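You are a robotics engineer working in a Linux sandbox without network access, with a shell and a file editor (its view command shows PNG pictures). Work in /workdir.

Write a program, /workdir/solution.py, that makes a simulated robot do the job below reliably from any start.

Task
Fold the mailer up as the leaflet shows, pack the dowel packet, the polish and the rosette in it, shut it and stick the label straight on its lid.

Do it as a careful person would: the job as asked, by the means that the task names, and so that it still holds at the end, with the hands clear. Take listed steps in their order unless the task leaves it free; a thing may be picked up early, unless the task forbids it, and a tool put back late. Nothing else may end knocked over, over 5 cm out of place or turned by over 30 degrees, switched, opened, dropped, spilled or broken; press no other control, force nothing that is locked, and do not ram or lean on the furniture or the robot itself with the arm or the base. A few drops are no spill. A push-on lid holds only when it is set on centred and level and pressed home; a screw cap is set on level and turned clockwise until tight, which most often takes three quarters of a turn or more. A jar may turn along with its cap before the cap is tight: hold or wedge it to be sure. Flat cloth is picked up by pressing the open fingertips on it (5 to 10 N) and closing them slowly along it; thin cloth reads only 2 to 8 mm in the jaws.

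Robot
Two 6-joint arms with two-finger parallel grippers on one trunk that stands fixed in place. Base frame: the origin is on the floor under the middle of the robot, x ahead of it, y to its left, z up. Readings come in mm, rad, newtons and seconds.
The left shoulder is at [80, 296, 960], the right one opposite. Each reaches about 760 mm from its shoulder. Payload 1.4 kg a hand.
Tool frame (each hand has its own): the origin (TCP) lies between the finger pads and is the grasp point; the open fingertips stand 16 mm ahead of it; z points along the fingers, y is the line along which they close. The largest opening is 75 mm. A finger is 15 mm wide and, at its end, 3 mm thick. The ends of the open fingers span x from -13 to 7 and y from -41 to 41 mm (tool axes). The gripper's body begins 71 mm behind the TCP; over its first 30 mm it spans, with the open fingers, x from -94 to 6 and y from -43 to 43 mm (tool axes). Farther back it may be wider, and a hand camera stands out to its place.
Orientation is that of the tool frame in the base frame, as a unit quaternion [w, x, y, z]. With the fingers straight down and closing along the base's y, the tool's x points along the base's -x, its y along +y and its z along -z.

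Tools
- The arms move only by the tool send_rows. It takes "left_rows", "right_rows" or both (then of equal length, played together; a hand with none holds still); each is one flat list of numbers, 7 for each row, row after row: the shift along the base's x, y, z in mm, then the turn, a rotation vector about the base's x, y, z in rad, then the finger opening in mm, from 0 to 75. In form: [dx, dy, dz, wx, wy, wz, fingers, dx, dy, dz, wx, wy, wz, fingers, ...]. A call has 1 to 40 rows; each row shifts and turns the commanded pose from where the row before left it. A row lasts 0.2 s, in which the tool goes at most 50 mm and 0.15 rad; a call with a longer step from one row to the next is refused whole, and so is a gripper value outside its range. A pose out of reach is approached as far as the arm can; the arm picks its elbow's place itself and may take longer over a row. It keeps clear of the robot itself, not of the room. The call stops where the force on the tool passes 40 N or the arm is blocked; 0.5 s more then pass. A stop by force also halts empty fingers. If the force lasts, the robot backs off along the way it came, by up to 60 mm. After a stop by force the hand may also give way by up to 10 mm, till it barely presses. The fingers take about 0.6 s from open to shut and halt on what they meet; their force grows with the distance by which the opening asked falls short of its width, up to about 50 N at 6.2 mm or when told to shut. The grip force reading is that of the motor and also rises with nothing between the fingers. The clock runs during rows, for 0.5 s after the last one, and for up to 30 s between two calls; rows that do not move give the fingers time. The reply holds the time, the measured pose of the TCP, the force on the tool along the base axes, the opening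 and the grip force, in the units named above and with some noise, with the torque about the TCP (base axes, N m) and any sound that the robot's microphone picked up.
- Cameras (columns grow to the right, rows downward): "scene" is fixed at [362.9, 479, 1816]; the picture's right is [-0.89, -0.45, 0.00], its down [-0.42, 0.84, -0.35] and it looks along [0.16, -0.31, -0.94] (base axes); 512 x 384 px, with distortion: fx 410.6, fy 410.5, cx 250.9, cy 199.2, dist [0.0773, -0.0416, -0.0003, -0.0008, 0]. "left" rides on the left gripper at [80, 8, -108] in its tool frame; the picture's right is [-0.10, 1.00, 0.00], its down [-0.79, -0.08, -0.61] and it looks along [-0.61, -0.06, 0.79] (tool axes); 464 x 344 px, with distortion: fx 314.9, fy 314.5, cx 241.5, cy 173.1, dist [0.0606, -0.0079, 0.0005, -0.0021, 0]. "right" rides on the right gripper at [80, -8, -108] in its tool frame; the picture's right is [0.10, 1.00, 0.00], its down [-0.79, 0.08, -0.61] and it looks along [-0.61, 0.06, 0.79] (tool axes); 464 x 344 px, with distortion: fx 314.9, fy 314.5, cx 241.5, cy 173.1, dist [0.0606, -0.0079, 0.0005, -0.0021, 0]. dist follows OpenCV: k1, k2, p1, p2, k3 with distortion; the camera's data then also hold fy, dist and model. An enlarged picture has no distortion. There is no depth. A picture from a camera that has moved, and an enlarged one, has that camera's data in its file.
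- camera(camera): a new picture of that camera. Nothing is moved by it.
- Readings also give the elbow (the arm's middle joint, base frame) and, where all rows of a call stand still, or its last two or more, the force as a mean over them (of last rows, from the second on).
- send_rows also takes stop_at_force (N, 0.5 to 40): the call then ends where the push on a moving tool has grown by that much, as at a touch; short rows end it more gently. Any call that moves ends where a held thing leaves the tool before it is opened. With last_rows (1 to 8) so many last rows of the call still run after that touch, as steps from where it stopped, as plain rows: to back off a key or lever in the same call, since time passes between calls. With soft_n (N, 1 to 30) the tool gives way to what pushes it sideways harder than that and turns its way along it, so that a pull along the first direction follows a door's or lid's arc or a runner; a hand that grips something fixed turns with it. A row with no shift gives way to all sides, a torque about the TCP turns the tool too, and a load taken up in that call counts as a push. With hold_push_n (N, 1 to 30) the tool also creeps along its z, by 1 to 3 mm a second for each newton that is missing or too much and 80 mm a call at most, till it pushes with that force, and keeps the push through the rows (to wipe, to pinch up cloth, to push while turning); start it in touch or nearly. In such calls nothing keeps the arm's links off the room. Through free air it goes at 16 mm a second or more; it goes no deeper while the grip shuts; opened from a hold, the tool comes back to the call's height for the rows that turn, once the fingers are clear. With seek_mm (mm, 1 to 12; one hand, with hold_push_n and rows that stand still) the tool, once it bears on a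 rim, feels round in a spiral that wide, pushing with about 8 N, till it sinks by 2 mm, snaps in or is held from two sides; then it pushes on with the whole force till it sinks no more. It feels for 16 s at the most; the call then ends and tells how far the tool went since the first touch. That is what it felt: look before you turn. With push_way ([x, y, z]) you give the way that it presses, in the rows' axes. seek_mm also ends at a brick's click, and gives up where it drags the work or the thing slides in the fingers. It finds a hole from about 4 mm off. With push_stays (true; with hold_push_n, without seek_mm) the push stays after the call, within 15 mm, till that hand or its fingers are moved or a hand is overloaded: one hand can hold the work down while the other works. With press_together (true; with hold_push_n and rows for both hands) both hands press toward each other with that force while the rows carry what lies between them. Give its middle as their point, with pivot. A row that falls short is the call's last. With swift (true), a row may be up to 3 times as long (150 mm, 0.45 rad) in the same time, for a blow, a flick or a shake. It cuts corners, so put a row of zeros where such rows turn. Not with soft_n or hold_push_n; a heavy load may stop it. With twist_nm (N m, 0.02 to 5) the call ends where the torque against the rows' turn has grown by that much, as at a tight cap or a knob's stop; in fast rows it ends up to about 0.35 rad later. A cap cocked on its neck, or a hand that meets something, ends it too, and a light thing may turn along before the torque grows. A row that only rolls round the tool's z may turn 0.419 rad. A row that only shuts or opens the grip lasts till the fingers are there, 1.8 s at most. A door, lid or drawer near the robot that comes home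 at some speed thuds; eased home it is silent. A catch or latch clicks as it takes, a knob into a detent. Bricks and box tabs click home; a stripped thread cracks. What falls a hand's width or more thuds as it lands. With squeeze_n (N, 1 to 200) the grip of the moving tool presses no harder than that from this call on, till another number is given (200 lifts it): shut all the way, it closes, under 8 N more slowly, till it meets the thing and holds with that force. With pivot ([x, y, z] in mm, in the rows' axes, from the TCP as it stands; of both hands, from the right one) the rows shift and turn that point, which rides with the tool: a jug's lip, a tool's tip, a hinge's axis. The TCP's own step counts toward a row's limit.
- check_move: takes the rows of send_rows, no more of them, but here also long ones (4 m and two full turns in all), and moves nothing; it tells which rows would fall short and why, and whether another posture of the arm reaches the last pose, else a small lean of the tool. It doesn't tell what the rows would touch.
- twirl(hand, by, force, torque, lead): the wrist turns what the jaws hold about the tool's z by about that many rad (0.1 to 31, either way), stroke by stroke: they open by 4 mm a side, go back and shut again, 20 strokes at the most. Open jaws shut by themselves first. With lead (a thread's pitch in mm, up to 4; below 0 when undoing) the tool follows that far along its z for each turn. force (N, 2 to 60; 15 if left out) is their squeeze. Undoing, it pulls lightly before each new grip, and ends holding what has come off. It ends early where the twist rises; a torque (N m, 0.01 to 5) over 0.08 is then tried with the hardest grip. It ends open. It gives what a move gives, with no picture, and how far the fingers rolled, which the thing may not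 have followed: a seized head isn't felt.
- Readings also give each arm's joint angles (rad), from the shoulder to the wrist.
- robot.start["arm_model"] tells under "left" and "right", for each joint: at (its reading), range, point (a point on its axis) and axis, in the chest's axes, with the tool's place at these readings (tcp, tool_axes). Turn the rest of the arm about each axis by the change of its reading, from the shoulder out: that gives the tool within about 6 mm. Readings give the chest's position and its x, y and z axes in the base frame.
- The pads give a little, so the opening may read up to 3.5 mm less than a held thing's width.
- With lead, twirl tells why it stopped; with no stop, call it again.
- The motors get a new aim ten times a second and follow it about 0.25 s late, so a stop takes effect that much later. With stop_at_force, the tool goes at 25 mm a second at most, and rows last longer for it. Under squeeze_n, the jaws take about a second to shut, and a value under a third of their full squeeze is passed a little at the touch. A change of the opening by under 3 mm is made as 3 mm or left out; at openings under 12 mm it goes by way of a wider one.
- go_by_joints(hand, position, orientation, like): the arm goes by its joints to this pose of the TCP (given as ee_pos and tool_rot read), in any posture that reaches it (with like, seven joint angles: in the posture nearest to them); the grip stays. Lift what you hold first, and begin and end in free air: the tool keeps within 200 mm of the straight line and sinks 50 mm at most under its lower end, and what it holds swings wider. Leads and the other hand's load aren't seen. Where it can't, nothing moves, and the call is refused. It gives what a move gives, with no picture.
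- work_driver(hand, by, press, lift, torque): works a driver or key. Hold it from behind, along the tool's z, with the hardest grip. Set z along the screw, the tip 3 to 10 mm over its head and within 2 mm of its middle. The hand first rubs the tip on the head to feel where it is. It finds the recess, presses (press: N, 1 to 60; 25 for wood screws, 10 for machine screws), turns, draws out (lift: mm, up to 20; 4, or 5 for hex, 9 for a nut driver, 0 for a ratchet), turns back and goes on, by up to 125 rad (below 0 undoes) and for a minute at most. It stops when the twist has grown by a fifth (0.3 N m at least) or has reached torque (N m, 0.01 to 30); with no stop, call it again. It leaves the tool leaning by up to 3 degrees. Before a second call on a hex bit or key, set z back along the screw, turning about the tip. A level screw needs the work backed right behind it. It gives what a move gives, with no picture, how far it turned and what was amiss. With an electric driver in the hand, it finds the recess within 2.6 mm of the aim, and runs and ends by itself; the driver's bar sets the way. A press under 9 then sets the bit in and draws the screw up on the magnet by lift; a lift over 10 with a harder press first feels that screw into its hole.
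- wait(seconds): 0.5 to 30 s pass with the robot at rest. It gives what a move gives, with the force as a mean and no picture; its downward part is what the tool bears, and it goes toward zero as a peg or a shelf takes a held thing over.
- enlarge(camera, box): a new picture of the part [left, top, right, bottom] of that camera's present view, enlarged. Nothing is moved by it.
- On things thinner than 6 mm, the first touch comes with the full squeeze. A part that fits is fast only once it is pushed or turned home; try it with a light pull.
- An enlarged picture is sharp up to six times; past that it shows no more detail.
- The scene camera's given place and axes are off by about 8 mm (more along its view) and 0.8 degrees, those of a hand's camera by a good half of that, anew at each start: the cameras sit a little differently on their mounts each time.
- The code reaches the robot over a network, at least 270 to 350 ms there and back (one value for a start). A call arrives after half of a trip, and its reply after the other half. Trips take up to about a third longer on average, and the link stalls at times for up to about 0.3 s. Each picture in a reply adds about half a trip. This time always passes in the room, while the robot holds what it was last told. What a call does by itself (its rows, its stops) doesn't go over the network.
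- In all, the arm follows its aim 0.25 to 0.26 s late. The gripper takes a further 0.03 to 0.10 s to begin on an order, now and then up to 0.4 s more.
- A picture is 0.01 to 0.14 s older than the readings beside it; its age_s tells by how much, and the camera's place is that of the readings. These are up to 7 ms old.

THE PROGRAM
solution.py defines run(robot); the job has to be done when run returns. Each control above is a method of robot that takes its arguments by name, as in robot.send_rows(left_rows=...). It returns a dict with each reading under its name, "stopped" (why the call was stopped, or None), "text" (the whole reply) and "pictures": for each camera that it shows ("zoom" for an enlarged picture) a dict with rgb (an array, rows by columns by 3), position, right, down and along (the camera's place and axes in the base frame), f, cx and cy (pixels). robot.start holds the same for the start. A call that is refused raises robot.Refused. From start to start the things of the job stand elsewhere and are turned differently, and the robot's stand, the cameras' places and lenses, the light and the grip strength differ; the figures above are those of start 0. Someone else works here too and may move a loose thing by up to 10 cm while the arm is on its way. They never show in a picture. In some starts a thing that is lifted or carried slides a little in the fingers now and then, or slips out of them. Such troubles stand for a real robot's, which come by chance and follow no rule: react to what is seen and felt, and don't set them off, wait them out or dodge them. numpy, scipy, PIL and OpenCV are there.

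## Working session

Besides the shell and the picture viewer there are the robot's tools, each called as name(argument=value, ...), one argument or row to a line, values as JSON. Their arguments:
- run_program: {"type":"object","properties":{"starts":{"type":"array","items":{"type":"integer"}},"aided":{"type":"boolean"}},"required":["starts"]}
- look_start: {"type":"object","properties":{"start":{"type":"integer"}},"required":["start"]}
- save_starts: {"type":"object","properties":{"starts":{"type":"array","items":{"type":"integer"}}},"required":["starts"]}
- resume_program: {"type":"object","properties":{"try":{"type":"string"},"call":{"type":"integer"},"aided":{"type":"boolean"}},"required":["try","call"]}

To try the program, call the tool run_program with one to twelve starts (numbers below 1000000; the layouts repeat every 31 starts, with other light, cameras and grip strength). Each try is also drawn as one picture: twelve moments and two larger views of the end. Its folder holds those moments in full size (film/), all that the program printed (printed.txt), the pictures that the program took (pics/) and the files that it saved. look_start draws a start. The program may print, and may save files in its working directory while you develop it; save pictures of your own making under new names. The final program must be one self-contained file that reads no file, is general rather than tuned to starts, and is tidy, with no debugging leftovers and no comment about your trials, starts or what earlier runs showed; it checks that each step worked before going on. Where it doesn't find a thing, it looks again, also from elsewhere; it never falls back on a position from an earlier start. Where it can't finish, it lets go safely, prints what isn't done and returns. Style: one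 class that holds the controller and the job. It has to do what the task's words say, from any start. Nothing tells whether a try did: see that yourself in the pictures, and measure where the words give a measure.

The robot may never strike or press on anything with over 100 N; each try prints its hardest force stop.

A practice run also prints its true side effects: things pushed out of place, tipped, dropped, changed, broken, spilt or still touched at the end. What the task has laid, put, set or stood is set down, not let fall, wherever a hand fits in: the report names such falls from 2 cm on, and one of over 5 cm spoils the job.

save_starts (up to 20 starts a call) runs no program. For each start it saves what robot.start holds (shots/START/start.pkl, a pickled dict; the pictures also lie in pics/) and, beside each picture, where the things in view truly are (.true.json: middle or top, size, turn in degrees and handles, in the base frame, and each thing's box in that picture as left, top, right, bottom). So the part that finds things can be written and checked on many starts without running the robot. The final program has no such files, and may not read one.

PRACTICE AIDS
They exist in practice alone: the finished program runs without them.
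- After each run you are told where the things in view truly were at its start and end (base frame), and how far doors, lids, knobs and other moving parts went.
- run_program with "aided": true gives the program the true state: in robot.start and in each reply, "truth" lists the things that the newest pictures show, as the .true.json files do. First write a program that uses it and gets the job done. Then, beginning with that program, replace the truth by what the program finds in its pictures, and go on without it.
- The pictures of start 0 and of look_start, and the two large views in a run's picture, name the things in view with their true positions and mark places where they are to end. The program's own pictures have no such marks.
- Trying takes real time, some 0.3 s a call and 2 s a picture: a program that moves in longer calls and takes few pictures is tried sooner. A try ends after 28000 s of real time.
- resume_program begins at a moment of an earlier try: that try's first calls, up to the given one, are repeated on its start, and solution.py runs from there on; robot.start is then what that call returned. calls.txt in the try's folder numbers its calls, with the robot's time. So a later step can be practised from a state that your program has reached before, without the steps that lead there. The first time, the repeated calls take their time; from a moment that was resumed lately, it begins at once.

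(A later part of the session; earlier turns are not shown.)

```bash
cd /workdir/dev; sed -n 1,135p src/60_fold.py
```

```text
    # ---------------------------------------------------------------- the ways of the fingers

    @staticmethod
    def base_area(xs=(-70, 70), ys=(-36, 36)):
        return [(*xs, *ys, 0)]

    @staticmethod
    def side_areas(angles):
        """Where the side walls can be held down while they lie flat."""
        return [(s * inner, s * outer, -38, 38, drawback) for side, s in SIDES.items()
                for inner, outer, drawback in ((105, 136, 2), (162, 190, 3))
                if angles[f"{side} outer wall"] < 4 and bend_of(angles, side) < 8]

    @staticmethod
    def scoop_way(name, across, tilt, lean, flip):
        """The pad of an open finger catches the far edge of a row of flat panels and lifts them round a crease."""
        panel = PANELS[name]
        push, reach = -panel["out"], ROWS[name][1]
        R = pusher(push, tilt, lean, flip)
        hinge = (panel["hinge"] + across * panel["axis"] + flip * 35 * R[:, 1]) * [1, 1, 0] + sole(R, 70) * Z
        way = [stop(hinge - (reach + 5) * push + height * Z, R, 70) for height in (40, 0)]
        for angle in np.linspace(0, 42, 6):
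            tipped = turn(panel["axis"], angle)
            force = tipped @ (5 * push + (angle > 0) * panel["moment"] / reach * Z)
            way.append(stop(hinge - reach * tipped @ push, R, 70, {name: angle}, force))
        return way

    def lift_work(self, angles, name):
        choices = [(abs(lean) / 8 + (tilt - 5) / 6, across, tilt, lean, flip) for across, tilt, lean, flip in
                   product((-27, 27), (5, 14), (-24, -12, 0, 12, 24), (1, -1))]
        work = self.lay_out(angles, [name], partial(self.scoop_way, name), choices, self.presses(self.base_area()))
        lower = -np.sign(work["R"][:, 1, 2, 1:2]) * 35 * work["R"][:, 1, :, 1]
        return dict(work, foot=work["tip"][:, 1] + lower)

    def crease_work(self, angles, side):
        """The shut fingers raise a side wall, bend its upper part over the ears and press that down outside them."""
        s, names = SIDES[side], [f"{side} {part}" for part in ("outer wall", "wall top", "inner wall")]
        # The three creases' angles, the fingertips' distance from the last one, and their push.
        marks = [(92, 20, 6, 34, 1.5), (92, 38, 8, 36, 2), (92, 56, 10, 34, 2), (92, 72, 10, 28, 2), (90, 84, 10, 26, 2.5),
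                 (74, 72, 8, 23, 1.5), (60, 84, 10, 22, 2), (46, 98, 10, 22, 2.5), (32, 110, 10, 22, 2.5),
                 (17, 122, 10, 22, 3), (2, 138, 10, 22, 3)]

        def script(across, tilt, lean, flip):
            way = self.swing_way(angles, names[0], 88, -s * across, (tilt, -10), lean, flip)
            R = pusher(-s * X, 17, lean, flip)
            for *folds, reach, push in marks:
                folds = dict(zip(names, folds))
                tip, normal = touching({**angles, **folds}, names[2], vec(s * (153 + reach), across, 0), R, 0)
                way.append(stop(tip, R, 0, folds, push * normal))
            return way + [stop(tip - 25 * normal, R), stop(tip - 25 * normal + 25 * s * X + 20 * Z, R)]

        choices = [(lean / 10 + (45 - tilt) / 5 + abs(y) / 12, y, tilt, -s * lean, flip) for y, tilt, lean, flip in
                   product((-24, -12, 0), (45, 35), (5, 15, 25, 35), (1, -1))]
        return self.lay_out(angles, row_and_ears(side), script, choices, self.presses(self.base_area((-10 * s, -70 * s))))

    @staticmethod
    def swing_way(angles, name, top, across, tilts, lean, flip):
        """The shut fingers go under the end of a raised row of panels and push it round its first crease."""
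        panel, rest, (last, length, near) = PANELS[name], angles.get(name, 0), ROWS[name]
        way = []
        for angle in rest + (top - rest) * np.linspace(0, 1, int((top - rest) / 14) + 3) ** 1.2:
            reach = np.interp(angle, (75, 120), (length - max(13, length / 17), near))
            point = (panel["hinge"] + across * panel["axis"] + reach * panel["out"]) * [1, 1, 0]
            chain = [n for n in PANELS[last]["chain"]
                     if name in PANELS[n]["chain"] and (point - PANELS[n]["hinge"]) @ panel["out"] > 0]
            R = pusher(-panel["out"], np.interp(angle, (45, 130), tilts), lean, flip)
            push = spring(name, rest, angle) / (reach + 3)
            folds = {**bowed(angles, chain[:-1], point, push), name: angle, **({"front wall": angle} if name == "base" else {})}
            tip, normal = touching({**angles, **folds}, chain[0], point, R, 0)
            tip[2] = max(tip[2], 1.5 + sole(R))
            way.append(stop(tip, R, 0, folds, push * normal))
        first = way[0]
        outside = first["tip"] + np.interp(rest, (15, 60), (max(26, length / 10), 14)) * panel["out"] + 14 * max(-cos(rest), 0) * Z
        return [stop(outside + 45 * Z + 8 * panel["out"], first["R"]), stop(outside, first["R"])] + way

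    def swing_work(self, angles, name, top, areas=None):
        areas = areas or self.side_areas(angles) + ([] if top > 130 else self.base_area())
        offsets = (-75, -30, 30, 75) if name == "front wall" else (-64, -30, 30, 64)
        choices = [(abs(lean) / 10 + abs(tilts[0] - 45) / 5, across, tilts, lean, flip) for across, tilts, lean, flip in
                   product(offsets, ((45, 45), (45, 20), (35, 0)), (-35, -15, 0, 15, 35), (1, -1))]
        return self.lay_out(angles, [name], partial(self.swing_way, angles, name, top), choices, self.presses(areas))

    def tip_work(self, angles):
        """No finger gets under the short front wall, so that is held down while all the rest is tipped up by its far end."""
        work = self.swing_work(angles, "base", 64, [(s * 16, s * 82, -92, -66, 0) for s in (1, -1)] + [(-70, 70, -82, -66, 0)])
        return dict(work, force=0 * work["force"])

    @staticmethod
    def upright(angles):
        """How far the back wall may rise without bringing the wings into the way of a side wall that is still straight."""
        straight = any(bend_of(angles, side) < 55 for side in SIDES)
        return max(89 - 0.53 * angles["lid"], 80) if straight else 90

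    def lean_work(self, angles):
        """A back wall that has risen too far is pushed back by way of its lid."""
        def script(across, tilt, lean, flip):
            R, way = pusher(Y, tilt, lean, flip), []
            for share in np.linspace(-0.1, 1, 6):
                folds = {"back wall": angles["back wall"] + share * (self.upright(angles) - 18 - angles["back wall"]),
                         "lid": angles["lid"] - 9 * share}
                tip, normal = touching({**angles, **folds}, "lid", vec(across, 185, CARD), R, 0)
                way.append(stop(tip, R, 0, folds, abs(share) * normal))
            return [stop(way[0]["tip"] - 12 * Y - back * R[:, 2], R) for back in (45, 0)] + way

        choices = [(abs(lean) / 10 + abs(across) / 40, across, tilt, lean, flip)
                   for across, tilt, lean, flip in product((-45, 0, 45), (35, 45, 55), (-30, -15, 0, 15, 30), (1, -1))]
        return self.lay_out(angles, ["lid"], script, choices, self.presses(self.base_area() + self.side_areas(angles)))

    def upright_work(self, angles, name):
        """A creased wall that has been pushed back is pushed upright: the back wall by way of a wing of its lid."""
        if name == "front wall":
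            return self.swing_work(angles, name, 93)

        def script(side, tilt, lean, flip):
            R, way = pusher(-Y, tilt, -SIDES[side] * lean, flip), []
            for angle in np.linspace(angles[name] - 3, self.upright(angles) + 1, 6):
                tip, normal = touching({**angles, name: angle}, f"{side} wing", vec(SIDES[side] * 106, 165, 0), R, 0)
                way.append(stop(tip, R, 0, {name: angle}, 0.4 * normal))
            return [stop(way[0]["tip"] + 10 * Y - back * R[:, 2], R) for back in (45, 0)] + way

        choices = [(abs(lean - 50) / 10, side, tilt, lean, flip)
                   for side, tilt, lean, flip in product(SIDES, (-10, 5, 20, 35), (20, 35, 50, 65), (1, -1))]
        return self.lay_out(angles, [name], script, choices, self.presses(self.base_area() + self.side_areas(angles)))

    @staticmethod
    def flap_way(angles, name, top, along, reach, lever, gives, slope, veer, roll):
        """The shut fingers sweep an ear or a wing round toward the panel that bears it, which gives way a little."""
        panel, rest, wall = PANELS[name], angles[name], PANELS[name]["parent"]
        point, inward = vec(panel["hinge"][0], along, 0) + reach * panel["out"], -PANELS[wall]["out"]
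        way = []
        for angle in np.linspace(rest, top, 10):
            give = np.interp(angle - rest, (0, 15), (0, 1)) * np.interp(angle, (20, 90, 150), gives)
            folds = {name: angle, wall: angles[wall] + give}
            R = tool_axes(-panel["out"] * cos(slope) - Z * sin(slope), inward) @ turn(Z, roll)
```

```bash
cd /workdir/dev; cat src/50_plan.py
```

```text
    # ---------------------------------------------------------------- planning

    def lay_out(self, angles, creases, script, choices, *holds):
        """All ways to work on some creases, one for each (drawback, settings), and all holds for the other hand.

        Ways in which the fingers come near card that these creases do not carry count as worse."""
        ways = [script(*settings) for _, *settings in choices]
        cards = [card_points({**angles, **s["folds"]}) for s in ways[0]]
        work = {key: np.array([[s[key] for s in way] for way in ways], float) for key in ("tip", "R", "opening", "force")}
        gap, carried = np.full(len(ways), 7.0), np.any([RIDES[name] for name in creases], 0)[SOURCE]
        for i, card in enumerate(cards):
            card = cKDTree(card[~carried & (card[:, 2] > 2 * CARD)])
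            gap = np.minimum(gap, finger_gap(card, *(work[key][:, i] for key in ("tip", "R", "opening"))))
        return dict(work, settings=choices, ways=ways, cards=[cKDTree(card) for card in cards], hands=dict.fromkeys(SIDES, True),
                    cost=[choice[0] for choice in choices] + (7 - gap) ** 2, holds=holds and self.clear_of(holds, cards),
                    unheld=0, weight=1, gap=gap)

    @staticmethod
    def presses(areas, height=CARD, count=12000):
        """Ways to press on one of some areas, each given by its x and y limits and its drawback; and their level."""
        rng = np.random.default_rng(1)
        opening = rng.choice((0.0, 36.0, 62.0), count)
        angles = rng.uniform((0, -58, -180), (360, 58, 180), (count, 3))
        angles[opening > 0, 2] = 0
        Rs = Rotation.from_euler("ZYZ", angles, degrees=True).as_matrix() @ DOWN
        area, half = np.array(areas, float)[rng.integers(len(areas), size=count)], np.abs(Rs[:, :2, 1].T * opening / 2).T
        low, high = np.sort(area[:, :4].reshape(-1, 2, 2)).transpose(2, 0, 1) + [half, -half]
        tips = np.c_[low + rng.random((count, 2)) * (high - low), height + sole(Rs)]
        holds = dict(tip=np.stack([tips, tips + 10 * Z - 35 * Rs[..., 2]], 1), R=np.stack([Rs, Rs], 1),
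                     opening=np.c_[opening, opening], cost=np.abs(angles[:, 1]) / 15 + area[:, 4] + 2 * (opening == 0),
                     pressed=np.ones(count))
        return {key: value[(high >= low).all(1)] for key, value in holds.items()}, height + 6

    @staticmethod
    def clamps(sides=(), front=False, lid=None):
        """Ways to hold finished walls, or a lid with this frame by an edge, between the jaws; and their level."""
        if lid:
            found = [(lid[0] @ vec(s * 66, y, CARD / 2) + lid[1], -85 * R[:, 2], R, abs(slope - 35) / 10 + (165 - y) / 10)
                     for s, y, slope, flip in product((1, -1), (145, 155, 165), range(15, 60, 10), (1, -1))
                     for R in [lid[0] @ tool_axes(vec(-s * cos(slope), -sin(slope), 0), flip * Z)] if R[2, 0] > 0 or y < 150]
        else:
            spots = [(vec(SIDES[side] * 89.7, y, 42), X) for side, y in product(sides, range(-30, 13, 6))]
            spots += [(vec(s * x, -51.6, 42), Y) for x in range(22, 65, 7) for s in (1, -1) if front]
            found = [(tip + up * Z, (28 - up) * Z - 40 * R[:, 2] * [1, 1, 0] if front else 25 * (Z - R[:, 2]), R, abs(lean) / 20 + up)
                     for (tip, across), up, lean, flip in product(spots, (0, 4) if front else (0,), range(-60, 61, 5), (1, -1))
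                     for R in [pusher(across, 0, lean, flip)]]
        tips, backs, Rs, costs = (np.array(part) for part in zip(*found))
        return dict(tip=np.stack([tips, tips + backs], 1), R=np.stack([Rs, Rs], 1), opening=np.full((len(tips), 2), CLAMP),
                    cost=costs, pressed=0 * costs), 300 if lid else 60

    @staticmethod
    def props(count=12000):
        """Ways to stand the shut fingers against the back wall, so that they nudge the mailer ahead; and their level."""
        x, z, *angles = np.random.default_rng(1).uniform((-45, 30, -60, -65, -180), (45, 48, 10, 65, 180), (count, 5)).T
        Rs = Rotation.from_euler("XYZ", np.transpose(angles), degrees=True).as_matrix() @ DOWN
        corner = sole(turn(X, 90) @ Rs)
        tips = np.c_[x, 50 + corner, z]
        return dict(tip=np.stack([tips, tips + 14 * Y - 35 * Rs[..., 2]], 1), R=np.stack([Rs, Rs], 1),
                    opening=np.zeros((count, 2)), cost=np.abs(x) / 8 + corner / 4, pressed=np.zeros(count)), 58

    @staticmethod
    def clear_of(kinds, cards):
        """Those of some kinds of holds that keep clear of the card as it moves, and of all of it above their level."""
        swept, clear = cKDTree(np.unique(np.concatenate(cards).round(), axis=0)), []
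        moving = [card[np.abs(card - cards[0]).max(1) > 1] for card in cards]
        for holds, level in kinds:
            local = HAND[:, :3] + np.multiply.outer(holds["opening"][:, 0] / 2, HAND[:, 3])[..., None] * Y
            balls = holds["tip"][:, :, None] + (local @ holds["R"][:, 0].transpose(0, 2, 1))[:, None]
            gap = swept.query(balls, distance_upper_bound=80)[0] - CARD / 2 + TOUCH[:len(HAND)] - HAND[:, 4]
            avoided = cKDTree(np.concatenate(moving + [cards[0][cards[0][:, 2] > level]]))
            fingers = avoided.query(balls[:, :, :22], distance_upper_bound=40)[0] - HAND[:22, 4]
            k = np.flatnonzero((gap.min((1, 2)) > 4) & (fingers.min((1, 2)) > 5))[:1400]
            if holds["opening"][0, 0] == CLAMP:
                k = k[finger_gap(cKDTree(cards[0]), holds["tip"][k, 0], holds["R"][k, 0], CLAMP) > 5]
            clear.append({key: value[k] for key, value in holds.items()})
        holds = {key: np.concatenate([holds[key] for holds in clear]) for key in clear[0]}
        return dict(holds, foot=holds["tip"][:, 0], cards=[swept, swept])

    def footing(self, options, M, origin):
        """How far inside the table's edge each option bears on the table."""
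        if "foot" not in options:
            return np.full(M.shape[:-2] + (len(options["tip"]),), np.inf)
        return origin[..., :1] + M[..., 0, :] @ options["foot"].T - self.edge - 8

    def rate(self, hand, options, place, allowed=True):
        """The options that this hand can do at a place: their numbers, their room to spare and the arm's balls."""
        M, origin = box_frame(place)
        q, slack = self.solve(hand, origin + options["tip"] @ M.T, M @ options["R"])
        footing = self.footing(options, M, origin)
        k = np.flatnonzero((slack.min(1) > 0.07) & (footing > 3) & allowed)
        balls, spare = self.balls(hand, q[k], options["opening"][k]), np.minimum(80 * slack[k].min(1), footing[k])
        for i, card in enumerate(options["cards"]):
            spare = np.minimum(spare, self.gaps(balls[:, i], card, place, touch=TOUCH).min(1))
        return k[spare > 3], spare[spare > 3], balls[spare > 3]

    def choose(self, work, place):
        """The best hand, way and hold for a piece of work at a place, or None."""
        holds, best, (M, origin) = work["holds"], dict(score=-np.inf), box_frame(place)
        for hand, allowed in work["hands"].items():
            k, spare, balls = self.rate(hand, work, place, allowed)
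            if len(k) and holds:
                j, free, others = self.rate(OTHER[hand], holds, place)
                if not len(j):
                    continue
                first = np.argsort(holds["cost"][j] - np.minimum(free, 15))[:300]
                j, free, others = j[first], free[first], others[first]
                q = self.solve(OTHER[hand], origin + holds["tip"][j, 0] @ M.T, M @ holds["R"][j, 0])[0]
                give, hardest = self.pressing(OTHER[hand], q)
            merits = np.minimum(spare, 15) - work["cost"][k]
            for i in np.argsort(-merits)[:12]:
                plan = dict(settings=work["settings"][k[i]], hand=hand, way=work["ways"][k[i]], score=merits[i])
                if merits[i] <= best["score"]:
                    break
                if not holds:
                    best = plan
                    continue
                path = balls[i, work["unheld"]:]
                apart = np.minimum(gaps_between(others[:, 0], path).min(1) - 6, free)
                pressed = holds["pressed"][j]
                press = pressed * needed_press(holds["tip"][j, 0], holds["opening"][j, 0], work["tip"][k[i]], work["force"][k[i]])
                force = pressed * np.minimum(np.clip(1.7 * press, 15, 22), hardest)
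                scores = merits[i] + np.minimum(apart, 15) - 15 - holds["cost"][j] - np.maximum(press - 0.55 * force, 0)
                scores[(apart < 3) | (press > 1.1 * force)] = -np.inf
                for n in np.argsort(-scores)[:8]:
                    if scores[n] <= best["score"]:
                        break
                    hold = [stop(tip, holds["R"][j[n], 0], holds["opening"][j[n], 0]) for tip in holds["tip"][j[n]]]
                    # The robot keeps the arms clear of itself as they are commanded, not as they stand.
                    sunk = self.balls(OTHER[hand], q[n] + force[n] * give[n], 0.0)
                    if np.minimum(self.clearance(sunk) - RADII, gaps_between(sunk, path))[22:UPPER_ARM].min() > 0:
                        best = dict(plan, hold=hold, press=force[n], score=scores[n])
        return best if "way" in best else None

    def pressing(self, hand, q):
        """For many postures: how far the joints give for each newton that the tips press down, and the most they can press."""
        tips = self.balls(hand, q[:, None] + 1e-3 * np.eye(7, 6), 0.0)[:, :, 0]
        J = 1e3 * (tips[:, :6] - tips[:, 6:])
        give = -J[..., 2] / STIFFNESS
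        return give, (MOST_LAG - 24) / np.linalg.norm((give[..., None] * J).sum(1), axis=1)

    def handles(self):
        """Grips by which the mailer can be slid: a wall between the jaws, a finger in a slot or, once it is shut, a push."""
        angles, front = self.angles, self.angles["front wall"]
        if angles["lid"] + angles["back wall"] > 165:
            return [stop(22 * Z - push * (100.2, 58.6, 0), pusher(cross(push, Z), tilt, lean, flip), 60, force=push)
                    for push, (tilt, lean, flip) in
                    product((X, -X, Y, -Y), ((0, 0, 1), (25, 0, 1), (-25, 0, 1), (0, 40, 1), (0, 40, -1)))]
        tilts = [0] * int(front > 60) + [90 - front] * int(35 < front < 70)
        fronts = [stop(placed(angles, "front wall", vec(x, -95, CARD / 2)) + 8 * R[:, 2], R, CLAMP)
                  for tilt, flip, (x, lean) in product(tilts, (-1, 1), ((-30, 0), (30, 25), (-30, -25), (30, 45), (-30, -45)))
                  for R in [pusher(Y, tilt, lean, flip)]]
        slope = sum(angles[name] for name in ("back wall", "lid", "tuck"))
        tucks = [stop(placed(angles, "tuck", vec(-lean / 2, 236, CARD / 2)), pusher(Y, slope - 90, lean, flip), 48)
                 for lean, flip in product((0, 30, -30, 55, -55), (-1, 1))
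                 if 55 < slope < 135 and not any(locked(angles, side) for side in SIDES)]
        sides = [stop(vec(s * 89.7, y, z), pusher(X, 0, lean, flip), CLAMP) for (y, z, lean, flip), (side, s) in
                 product(((-14, 40, 40, -1), (-27, 40, 25, -1), (-12, 46, 25, 1), (0, 46, 30, 1)), SIDES.items())
                 if locked(angles, side)]
        slots = [stop((s * np.mean(SLOT[:2]) * X + flip * 31 * R[:, 1]) * [1, 1, 0] + sole(R, 60) * Z, R, 60, force=-(1.5 + way / 2) * Z)
                 for (way, tilt), flip, (side, s) in product(((-1, 9), (-1, 22), (1, 20)), (-1, 1), SIDES.items())
                 for R in [pusher(way * s * X, tilt, 0, flip)] if not locked(angles, side)]
        card = card_points(pushed_back(angles))
        raised = cKDTree(np.r_[card[card[:, 2] > 2 * CARD], [1e3 * Z]])
        return [grip for grip in fronts + sides + tucks + slots
                if (raised.query(grip["tip"] + HAND[22:, :3] @ grip["R"].T)[0] > HAND[22:, 4] + 6).all()
                and finger_gap(raised, grip["tip"], grip["R"], grip["opening"]) > 5]

    def routes(self):
        """All places to which the mailer can be slid, what that costs, and a function that gives the legs there."""
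        axes = [self.place[i] + step * np.arange(np.floor((low - self.place[i]) / step), (high - self.place[i]) / step + 1)
                for i, (low, high, step) in enumerate([(self.edge - 20, 580, 15), (-130, 440, 15)])]
        axes.append(self.place[2] + 7.5 * np.arange(48))
        cells = np.stack(np.meshgrid(*axes, indexing="ij"), -1)
        shape, cells = cells.shape[:3], cells.reshape(-1, 3)
        start = np.abs(cells - self.place).sum(1).argmin()
        Ms, origins = Rotation.from_euler("z", cells[:, 2:], degrees=True).as_matrix(), cells * [1, 1, 0] + TABLE * Z

        card = card_points(self.angles)
        balance = Ms[:, 0] @ card.mean(0) + origins[:, 0] - self.edge
        clearance = np.minimum(balance - 20, 30)
        rim = np.concatenate([PANELS[name]["rim"] @ R.T + t for name, (R, t) in panel_frames(self.angles).items()])
        for point in rim[np.unique(np.round(rim / 20), axis=0, return_index=True)[1]]:
            clearance = np.minimum(clearance, self.clearance(Ms @ point + origins, STAND[1 + (point[2] < 25)]) - 3)
        valid = np.flatnonzero(clearance >= min(10, clearance[start] - 2))

        def within_reach(hand, grip, some):
            tips, Rs = origins[some] + Ms[some] @ grip["tip"], Ms[some] @ grip["R"]
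            q, slack = self.solve(hand, tips, Rs)
            slack = np.minimum(slack, self.solve(hand, tips - 45 * Rs[..., 2], Rs)[1])
            k = (slack > 0.13) & (tips[:, 0] > self.edge + 45) if grip["force"][2] else slack > 0.08
            balls, some = self.balls(hand, q[k], grip["opening"]), some[k]
            wrist = (balls[:, len(HAND):][:, :3] - origins[some, None]) @ Ms[some]
            return some[(self.gaps(balls, touch=TOUCH).min(1) > 5) & (tree.query(wrist, distance_upper_bound=52)[0] > 52).all(1)]

        tree, edges, grips = cKDTree(card_points(pushed_back(self.angles))), [], self.handles()
        modes = [(hand, grips[i]) for i in self.rng.permutation(len(grips)) for hand in sorted(SIDES.keys() - self.carried)]
        modes = sorted(modes, key=lambda mode: -len(within_reach(*mode, np.array([start]))))[:28]
        if not modes:
            raise Failure("the mailer offers no hold by which to slide it")
        size, number = len(cells), np.arange(len(cells)).reshape(shape)
        for m, (hand, grip) in enumerate(modes, 1):
            here, push = within_reach(hand, grip, valid), Ms[start] @ grip["force"]
            usable, taking = np.isin(number.ravel(), here), 300 - 200 * push[2] + grip["tip"][2] / 2 + 60 * grip["R"][2, 2]
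            edges += [(here, here + m * size, np.full(len(here), taking)), (here + m * size, here, np.ones(len(here)))]
            for step in product((-1, 0, 1), repeat=3):
                if not any(step) or push[:2].any() and (step[2] or unit(vec(*step)) @ -push < 0.92):
                    continue
                there = np.roll(number, step, (0, 1, 2)).ravel()[here]
                ok = usable[there] & (np.abs(cells[there] - cells[here])[:, :2].max(1) < 16)
                weight = np.linalg.norm(np.multiply(step, (15, 15, 20))) * (1 + (30 - clearance[there[ok]]) / 10)
                edges.append((here[ok] + m * size, there[ok] + m * size, weight))
        a, b, weight = (np.concatenate(part) for part in zip(*edges))
        cost, previous = dijkstra(csr_matrix((weight, (a, b)), ((len(modes) + 1) * size,) * 2), indices=start,
                                  return_predecessors=True)
        k = np.flatnonzero(np.isfinite(cost[:size]) & (clearance > 14) & (balance > 50))

        def first_leg(i):
            nodes = [k[i]]
            if k[i] == start:
                return None
            while nodes[0] != start:
                nodes.insert(0, previous[nodes[0]])
            nodes = np.array(nodes[1:])
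            end = np.flatnonzero(nodes < size)[0]
            path = cells[nodes[:end] % size]
            path[:, 2] = np.unwrap(path[:, 2], period=360)
            return *modes[nodes[0] // size - 1], path

        return cells[k], cost[k] + 15 * (30 - clearance[k]), first_leg

    def merit(self, works, place, least):
        """How well a place suits the first piece of work and those that follow, as long as that can come to enough."""
        total, weights = 0, [work["weight"] * (1 if n else 3) for n, work in enumerate(works)]
        for n, work in enumerate(works):
            plan = total + 14 * sum(weights[n:]) > least and self.choose(work, place)
            worth = 10 + min(plan["score"], 8) / 2 + min(plan["score"], 0) if plan else -np.inf
            if n and worth < 1:
                break
            total += weights[n] * worth
        return total

    def best_place(self, works, places, costs):
        """The place that suits the first piece of work and as many of the next as can be, or None."""
        def reach(hand, options, allowed=True):
            few = np.flatnonzero(np.broadcast_to(allowed, len(options["tip"])))
            few = few[((np.arange(41) + self.rng.random()) / 41 * len(few)).astype(int)]
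            total, footing = 0, self.footing({key: options[key][few] for key in {"tip", "foot"} & set(options)}, Ms[going], origins[going])
            for n, firm in zip(few, footing.T > 8):
                tips = origins[going, None] + options["tip"][n, 1::3] @ Ms[going].swapaxes(1, 2)
                Rs = Ms[going, None] @ options["R"][n, 1::3]
                free = firm & (self.clearance(tips - 100 * Rs[..., 2]) > 50).all(1)
                total += np.clip(free * self.solve(hand, tips, Rs)[1].min(1) - 0.05, 0, 0.2)
            return total

        pool = self.rng.permutation(len(places))[:2500]
        Ms = Rotation.from_euler("z", places[pool, 2:], degrees=True).as_matrix()
        origins, ease, going = places[pool] * [1, 1, 0] + TABLE * Z, -costs[pool] / 1500, np.ones(len(pool), bool)
        for work in works:
            best = np.zeros(len(pool))
            for hand, allowed in work["hands"].items():
                held = 2 * reach(OTHER[hand], work["holds"]) if work["holds"] else 2
                best[going] = np.maximum(best[going], np.minimum(reach(hand, work, allowed), held))
            going &= best > 0
            ease += work["weight"] * going * (2 + np.minimum(best, 2) / 2)
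        tried, best, enough = [], (-np.inf, None), 9 * (2 * works[0]["weight"] + sum(work["weight"] for work in works))
        for i in pool[np.argsort(-ease)]:
            if len(tried) >= (40 if best[0] > enough else 120):
                break
            if tried and distance(np.array(tried), places[i]).min() < 30:
                continue
            tried.append(places[i])
            total = self.merit(works, places[i], best[0] + costs[i] / 150) - costs[i] / 150
            for miss in ((7, 7, 4), (-7, 7, -4), (7, -7, -4), (-7, -7, 4)):
                total -= 5 * (total > best[0] and not self.choose(works[0], places[i] + miss))
            if total > best[0]:
                best = total, places[i]
        self.note("best", best[0], len(works), len(tried))
        return best[1]
```

```bash
cd /workdir/dev; cat src/70_do.py
```

```text
    # ---------------------------------------------------------------- working on the card

    def at(self, tip, R=None, opening=None, force=None, **_):
        """A stop for a move, from its values in the box's frame."""
        M, origin = box_frame(self.place)
        pushes = force is not None and force.any()
        return origin + M @ tip, None if R is None else M @ R, opening, M @ force if pushes else None

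    def tip(self, hand):
        M, origin = box_frame(self.place)
        return (self.pose(hand)[0] - origin) @ M

    def touch_down(self, hand, tip, force=5.0):
        """Lower the fingers till they bear on what lies at about this place; tells how much higher they are."""
        self.move(hand, self.at(tip + 8 * Z), step=12, exact=3)
        self.move(hand, self.at(tip + 3 * Z), exact=1.2)
        self.move(hand, self.at(tip, force=-0.6 * force * Z), self.at(tip, force=-force * Z))
        self.st(hand, "touch")
        return (self.tip(hand)[2] - tip[2]) * Z

    def take_hold(self, hand, hold, force):
        """Press the mailer down with a force or, with none, clamp it or prop it."""
        tip = hold["tip"]
        if force:
            for most in (force, 0.75 * force, 0.6 * force):
                self.move(hand, self.at(tip + 5 * Z), step=12, exact=2.5)
                if self.move(hand, *(self.at(tip, force=-share * most * Z) for share in (0, 0.3, 0.6, 1)), step=6):
                    return
            raise Failure(f"the {hand} hand cannot hold the mailer down")
        if hold["opening"] == CLAMP:
            if self.move(hand, self.at(tip), step=12, exact=1.5):
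                self.move(hand, (None, None, 0), rest=2)
            if not 0.8 < self.width(hand) < 15:
                raise Failure(f"the {hand} hand missed its hold")
        else:
            self.move(hand, self.at(tip + 10 * Y), step=12, exact=1.5)
            self.move(hand, self.at(tip), step=3, rest=2)

    def let_go(self, hand, hold):
        if hold[0]["opening"] == CLAMP:
            self.move(hand, (None, None, CLAMP), rest=1)
        self.move(hand, self.at(hold[0]["tip"] + 4 * Z), self.at(**hold[1]), step=12)

    def follow(self, hand, way, extra=None):
        """Go along a way stop by stop, adding to an extra push where the fingers lag; tells how many stops were reached."""
        extra = 0 * Z if extra is None else extra
        for i, s in enumerate(way):
            for again in (True, False):
                free = self.move(hand, self.at(**{**s, "force": s["force"] + extra}), step=12)
                self.st(hand, f"{[round(a) for a in s['folds'].values()]} plan {s['force'].round(1)} extra {extra.round(1)}")
                self.watch()
                lag = s["tip"] - self.tip(hand)
                if np.linalg.norm(lag) > (26 if free and again else 17 if free or again else 7):
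                    return i
                J = box_frame(self.place)[0].T @ self.true_pose(hand, self.aim[hand])[2][:3]
                extra[:] = limited(extra + 0.7 * np.linalg.solve(J / STIFFNESS @ J.T + 0.3 * np.eye(3), lag), 3)
                if np.linalg.norm(lag) < (3 if s is way[-1] or not free else 12):
                    break
        return len(way)

    def swing(self, hand, way):
        self.move(hand, self.at(**way[1]), step=12, exact=1.5)
        reached = self.follow(hand, way[2:])
        self.peek()
        self.retrace(hand, way[:reached + 3])

    def sweep(self, hand, way):
        """Push a stiff flap round, the harder the less it yields, and keep up with the holding hand as that gives way."""
        def target(s):
            held, axes = self.pose(OTHER[hand])
            return rest + (held - rest) * [1, 1, 0] + exp(log(axes @ rest_axes.T) * Z) @ (self.at(**s)[0] - rest)

        (rest, rest_axes), extra = self.pose(OTHER[hand]), 0 * Z
        self.move(hand, self.at(**way[1]), step=12, exact=1.5)
        self.move(hand, self.at(way[2]["tip"]))
        for i in range(3, len(way)):
            _, R, _, force = self.at(**way[i])
            spin = cross(unit(self.at(**way[i - 1])[3]), unit(force))
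            extra = exp(spin) @ extra
            for _ in range(4):
                self.move(hand, (target(way[i]), R, 0, force + extra), step=12)
                lag = cross(unit(spin), cross(target(way[i]) - self.pose(hand)[0], unit(spin)))
                outward = unit(cross(force, spin))
                self.st(hand, f"{[round(a) for a in way[i]['folds'].values()]} plan {way[i]['force'].round(1)} extra {(extra @ box_frame(self.place)[0]).round(1)} lag {lag @ unit(force):.1f}/{np.linalg.norm(lag):.1f} held {((target(way[i]) - self.at(**way[i])[0]) @ box_frame(self.place)[0]).round(1)}")
                self.watch()
                extra = limited(extra + 0.12 * lag - outward * max((extra + 0.12 * lag) @ outward - 0.8, 0), 4)
                if lag @ unit(force) < 3:
                    break
            if lag @ unit(force) < -13:
                return self.move(hand, (self.pose(hand)[0] - 60 * R[:, 2],), step=10)
            if lag @ unit(force) > 10:
                break
        self.peek()
        self.retrace(hand, way[:i + 1])

    def retrace(self, hand, way):
        """Go back along a way, so that the card springs back gently."""
        self.move(hand, *(self.at(**{**s, "force": None}) for s in way[-2::-1]), step=25)

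    def crease(self, hand, way):
        self.move(hand, self.at(**way[1]), step=12, exact=1.5)
        reached = self.follow(hand, way[2:-2])
        if reached < len(way) - 7:
            return self.retrace(hand, way[:reached + 3])
        self.move(hand, *(self.at(**s) for s in way[-2:]), step=10)
        self.peek()

    def roll(self, hand, way):
        """The jaws rise as they close on the double wall, so that its tab clears the base, and pinch it till it clicks."""
        self.move(hand, self.at(**way[1]), step=12, exact=1.5)
        inward, clicks = np.sign(way[6]["force"]) * X, self.clicks
        reached = self.follow(hand, way[2:6] + shifted(way[6:7], 6 * inward))
        way = shifted(way, np.clip((self.tip(hand) - way[6]["tip"]) @ inward - 1, -2, 5) * inward)
        reached += self.follow(hand, way[7:-4]) if reached == 5 else 0
        if reached < len(way) - 7:
            tip, R = self.pose(hand)
            return self.move(hand, (tip, None, 74), (tip - 60 * R[:, 2],), step=8)
        self.move(hand, *(self.at(**s) for s in way[-4:-1]), step=2.5, rest=1, squeeze_n=20)
        for pinch in range(3):
            self.move(hand, (None, None, 0), rest=4, squeeze_n=20)
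            self.st(hand, "pinched")
            self.peek()
            self.move(hand, self.at(self.tip(hand), force=-4 * Z), rest=2, step=3, squeeze_n=8)
            self.move(hand, self.at(self.tip(hand)), (None, None, 15), step=1.5, rest=2)
            self.st(hand, "eased")
            self.peek()
            if self.clicks > clicks:
                break
            self.move(hand, self.at(self.tip(hand) + 5 * Z, None, 18), step=3)
        self.move(hand, (None, None, way[-1]["opening"]), self.at(**way[-1]), step=8)

    def scoop(self, hand, way):
        """If the pad slips off the edge, it ends too far in, and it tries again."""
        inward = unit(way[2]["force"])
        for _ in range(3):
            level = self.touch_down(hand, way[1]["tip"])
            self.move(hand, self.at(way[2]["tip"] + level, force=1.3 * way[2]["force"] - 3 * Z), step=3, rest=2)
            self.st(hand, "loaded")
            self.move(hand, *(self.at(**s) for s in shifted(way[2:], level)), step=5, rest=2)
            self.st(hand, "up")
            self.peek()
            slipped = (self.tip(hand) - way[-1]["tip"]) @ inward > 13
            self.move(hand, self.at(way[-1]["tip"]), self.at(way[-1]["tip"] - 25 * inward), step=8)
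            if not slipped:
                return
            self.move(hand, self.at(way[0]["tip"] - 15 * inward))

    def squeeze_in(self, hand, way):
        """Take the tuck past the front wall, keeping up with the mailer as it yields; tells how far it has, or None."""
        extra, shift, i = 0 * Z, 0 * Z, 3
        for look in range(10 * (self.follow(hand, way[:4], extra) == 4)):
            shift, tuck = self.wedged(hand, shift, way[i]["folds"])
            lag = way[i]["tip"] + shift - self.tip(hand)
            shift, i = shift - lag * X, i + (np.linalg.norm(lag[1:]) < 4 + look / 3)
            if tuck > 75 and i == len(way):
                return shift
            if tuck <= 75 or not self.follow(hand, shifted([way[i]], shift), extra):
                break
        return None

    def enter(self, hand, way):
        """One finger keeps the lid down while the other lets go of the tuck; if that stays inside, the lid is pressed home."""
        self.move(hand, self.at(**way[1]), step=12, exact=1.5)
        shift = self.squeeze_in(hand, way[2:9])
        if shift is not None and self.follow(hand, shifted(way[9:11], shift)) and self.wedged(hand, shift, way[10]["folds"])[1] > 86:
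            self.follow(hand, shifted(way[11:], shift))
            self.move(hand, self.at(way[-1]["tip"] + shift, force=-6 * Z), rest=3)
            self.peek()
        self.move(hand, self.at(self.tip(hand), None, 70), self.at(self.tip(hand) + vec(0, -8, 25)), step=6)
        self.move(hand, self.at(**{**way[0], "opening": 70}))

    def fetch(self, name, grip):
        """Take a thing off the table with the right hand, unless it has been moved; tells whether it is held."""
        middle = self.things[name]["middle"]
        tip, R = grip_pose(middle * [1, 1, 0] + TABLE * Z, *grip)
        self.go("right", tip + 70 * Z, R, 75)
        self.move("right", (tip + 38 * Z,), exact=2)
        pic = self.look("right")
        seen = self.find_things(pic).get(name)
        aside = np.linalg.norm(cross(unit(seen["middle"] - pic["at"]), middle - pic["at"])) if seen else np.inf
        self.note("before", name, aside, seen and ((seen["middle"] - middle).round(1), seen["match"]))
        if aside < 10 or self.tries[f"pack the {name}"] % 3 == 2 and not 16 < aside < np.inf:
            self.move("right", (tip + 20 * Z,), (tip,), step=8, exact=2)
            self.st("right", "round it")
            if self.pose("right")[0][2] - tip[2] < 6:
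                self.move("right", (None, None, 0), rest=3, squeeze_n=11)
                self.st("right", "gripped")
            if not self.holding(name):
                self.move("right", (None, None, 75), rest=1)
        self.move("right", (tip + 70 * Z,), step=10)
        return self.holding(name)

    def put_back(self, thing, grip):
        tip, R = grip_pose(thing["middle"] * [1, 1, 0] + TABLE * Z, *grip)
        self.go("right", tip + 70 * Z, R, load=28)
        self.move("right", (tip,), step=8, exact=2)
        self.move("right", (None, None, 75), rest=2)
        self.move("right", (tip + 70 * Z,))

    def holding(self, name):
        return any(size and -6 < self.width("right") - size < 5 for size in THINGS[name][:2])

    def set_down(self, name, plan):
        """Carry a thing into the tray and let go of it, unless it has slipped from the fingers."""
        way, (x, y, *_, yaw) = plan["way"], plan["settings"][1:]
        self.go("right", *self.at(**way[0])[:2], load=28)
        self.refine("right")
        self.move("right", self.at(way[1]["tip"]), exact=1.5)
        if not self.holding(name):
            return
        self.move("right", *(self.at(s["tip"]) for s in way[2:]), step=8, exact=2)
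        self.st("right", "down")
        self.peek()
        self.packed[name] = block((x, y), THINGS[name], yaw) + (CARD - TABLE) * Z
        self.move("right", (None, None, self.width("right") + 9), rest=3)
        self.move("right", *(self.at(s["tip"]) for s in way[-2::-1]), step=8)

    def peel(self, hand, grip):
        """Take the label by its free end and peel it off the feeder; tells whether it is off."""
        tips, R = self.peel_way(*grip)
        self.go(hand, tips[0], R, 34)
        self.move(hand, (tips[1],), exact=2)
        self.move(hand, (tips[2],), step=8, exact=1.5)
        self.move(hand, (tips[3], None, 0), step=2.2, rest=3)
        self.st(hand, "pinched")
        self.move(hand, *((tip,) for tip in tips[4:]), step=5)
        self.st(hand, "peeled")
        left = self.find_label(self.zoom(self.label[0], 330))
        return self.width(hand) > 0.15 or left is None or np.linalg.norm(left[0] - self.label[0]) > 10

    def lay(self, plan):
        """See how the label sits in the fingers and lay it on; the other hand keeps it down while the sticky finger leaves it."""
        hand, hold, (_, side, grip) = plan["hand"], plan["hold"], plan["settings"]
        self.note("plan", hand, plan["settings"], plan["score"], hold[0]["tip"], hold[0]["R"][:, 2], hold[0]["R"][:, 1], hold[0]["opening"], plan["press"])
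        self.go(hand, *self.at(**plan["way"][0])[:2], load=70)
        self.refine(hand)
        self.move(hand, self.at(**plan["way"][1]), exact=1.5)
        way = self.lay_way(side, grip, *self.held_label(hand, side))
        for s in way[1:6]:
            self.move(hand, self.at(**s), step=5, exact=None if s is way[5] else 1.5)
        self.carried = {}
        self.peek()
        try:
            self.go(OTHER[hand], *self.at(**hold[1])[:3])
            self.take_hold(OTHER[hand], hold[0], plan["press"])
            self.st(OTHER[hand], "hold")
            self.peek()
        finally:
            self.move(hand, self.at(**way[6]), step=3, rest=2)
            self.st(hand, "opened")
            self.move(hand, self.at(**way[7]), step=4)
            self.st(hand, "back")
            self.peek()
            self.move(hand, self.at(**way[8]))
        self.let_go(OTHER[hand], hold)

    def dab(self, hand, way):
        for s in way[1:-1]:
            self.move(hand, self.at(s["tip"] + 8 * Z), exact=3)
            self.move(hand, *(self.at(s["tip"], force=-force * Z) for force in (0, 3, 5)), step=4, rest=3)
            self.st(hand, "dab")
            self.move(hand, self.at(s["tip"] + 12 * Z), step=6)
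        self.move(hand, self.at(**way[-1]))

    def carry_out(self, plan, action):
        """One hand holds the card, if need be, while the other works."""
        hand, hold = plan["hand"], plan.get("hold")
        self.note("plan", hand, plan["settings"], plan["score"], *((hold[0]["tip"], hold[0]["R"][:, 2], hold[0]["R"][:, 1], hold[0]["opening"], plan["press"]) if hold else ()))
        self.park(*SIDES)
        if hold:
            self.go(OTHER[hand], *self.at(**hold[1])[:3])
            self.refine(OTHER[hand])
        try:
            if hold:
                self.take_hold(OTHER[hand], hold[0], plan["press"])
                self.st(OTHER[hand], "hold")
            self.go(hand, *self.at(**plan["way"][0])[:3])
            self.refine(hand)
            action(hand, plan["way"])
            self.park(hand)
        finally:
            if hold:
                self.let_go(OTHER[hand], hold)

    def find_slot(self, hand, tip):
        """Draw a finger over the base till it drops into a slot; the blank half follows it. Tells whether it has dropped."""
        out = np.sign(tip[0]) * X
        start = tip - 9 * out + (0, 2, -2, 4, -4)[self.tries["slot"] % 5] * Y + CARD * Z
        start += self.touch_down(hand, start, 3)
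        hop = (4.5 - 1.5 * (self.tries["slot"] % 3)) * out - 0.7 * limited(self.tip(hand) - start, 4)
        self.tries["slot"] += 1
        self.move(hand, self.at(start + 4 * Z), self.at(start + hop + 3 * Z), step=4, exact=1.2)
        for ahead in (0, 7, 14, 22, 31, 40):
            there = start + hop + ahead * out
            self.move(hand, self.at(there, force=(ahead > 0) * 0.5 * out - 1.8 * Z), self.at(there, force=-3 * Z), step=2, rest=1)
            self.st(hand, "rubbed")
            self.spy(hand)
            if start[2] - self.tip(hand)[2] > 1.7:
                self.tries["slot"] = 0
                return True
        return False

    def slide(self, hand, grip, path):
        """Take the mailer by a handle and slide it through a row of places."""
        tip, R, push = grip["tip"], grip["R"], grip["force"]
        clamped, behind = not push.any(), -14 * push * [1, 1, 0]
        self.park(OTHER[hand])
        self.go(hand, *self.at(tip + behind - 45 * R[:, 2], R, grip["opening"])[:3])
        self.refine(hand)
        if push[2]:
            held, found = self.find_slot(hand, tip), self.tip(hand)
            self.place = self.place + (self.at(found)[0] - self.at(tip)[0]) * [1, 1, 0] * (1 if held else 0.5)
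            tip = vec(*tip[:2], found[2])
        else:
            held = self.move(hand, self.at(tip + behind), step=12, exact=1.2)
        if held and clamped:
            self.move(hand, (None, None, 0), rest=2)
        path = uniform_filter1d(np.r_[[self.place], path[1:], path[-1:]], 3, axis=0, mode="nearest")
        for first in range(1, len(path), 4):
            if not held or self.width(hand) < 0.8 or push[2] and self.tip(hand)[2] > tip[2] + 2.2:
                break
            stops = []
            for place in path[first:first + 4]:
                before, middle, spin = self.at(tip)[0], self.at(BALANCE)[0], wrap(place[2] - self.place[2])
                self.place = place
                there, axes = self.at(tip, R)[:2]
                # A finger has play in a slot, so it turns ahead of the blank.
                ahead = turn(Z, 5 * np.tanh((cross(middle - there, self.at(BALANCE)[0] - middle)[2] + 270 * spin) / 500))
                stops.append((there, ahead @ axes, None, limited(there - before, 0.7) - 1.8 * Z) if push[2] else (there, axes))
            self.move(hand, *stops, step=10)
            self.st(hand, "slid")
        if held:
            self.place = self.place + (self.pose(hand)[0] - self.at(tip)[0]) * [1, 1, 0]
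        tip = self.tip(hand)
        self.move(hand, self.at(tip + behind, None, grip["opening"]), rest=1)
        self.move(hand, self.at(tip + behind - 35 * R[:, 2]))
```

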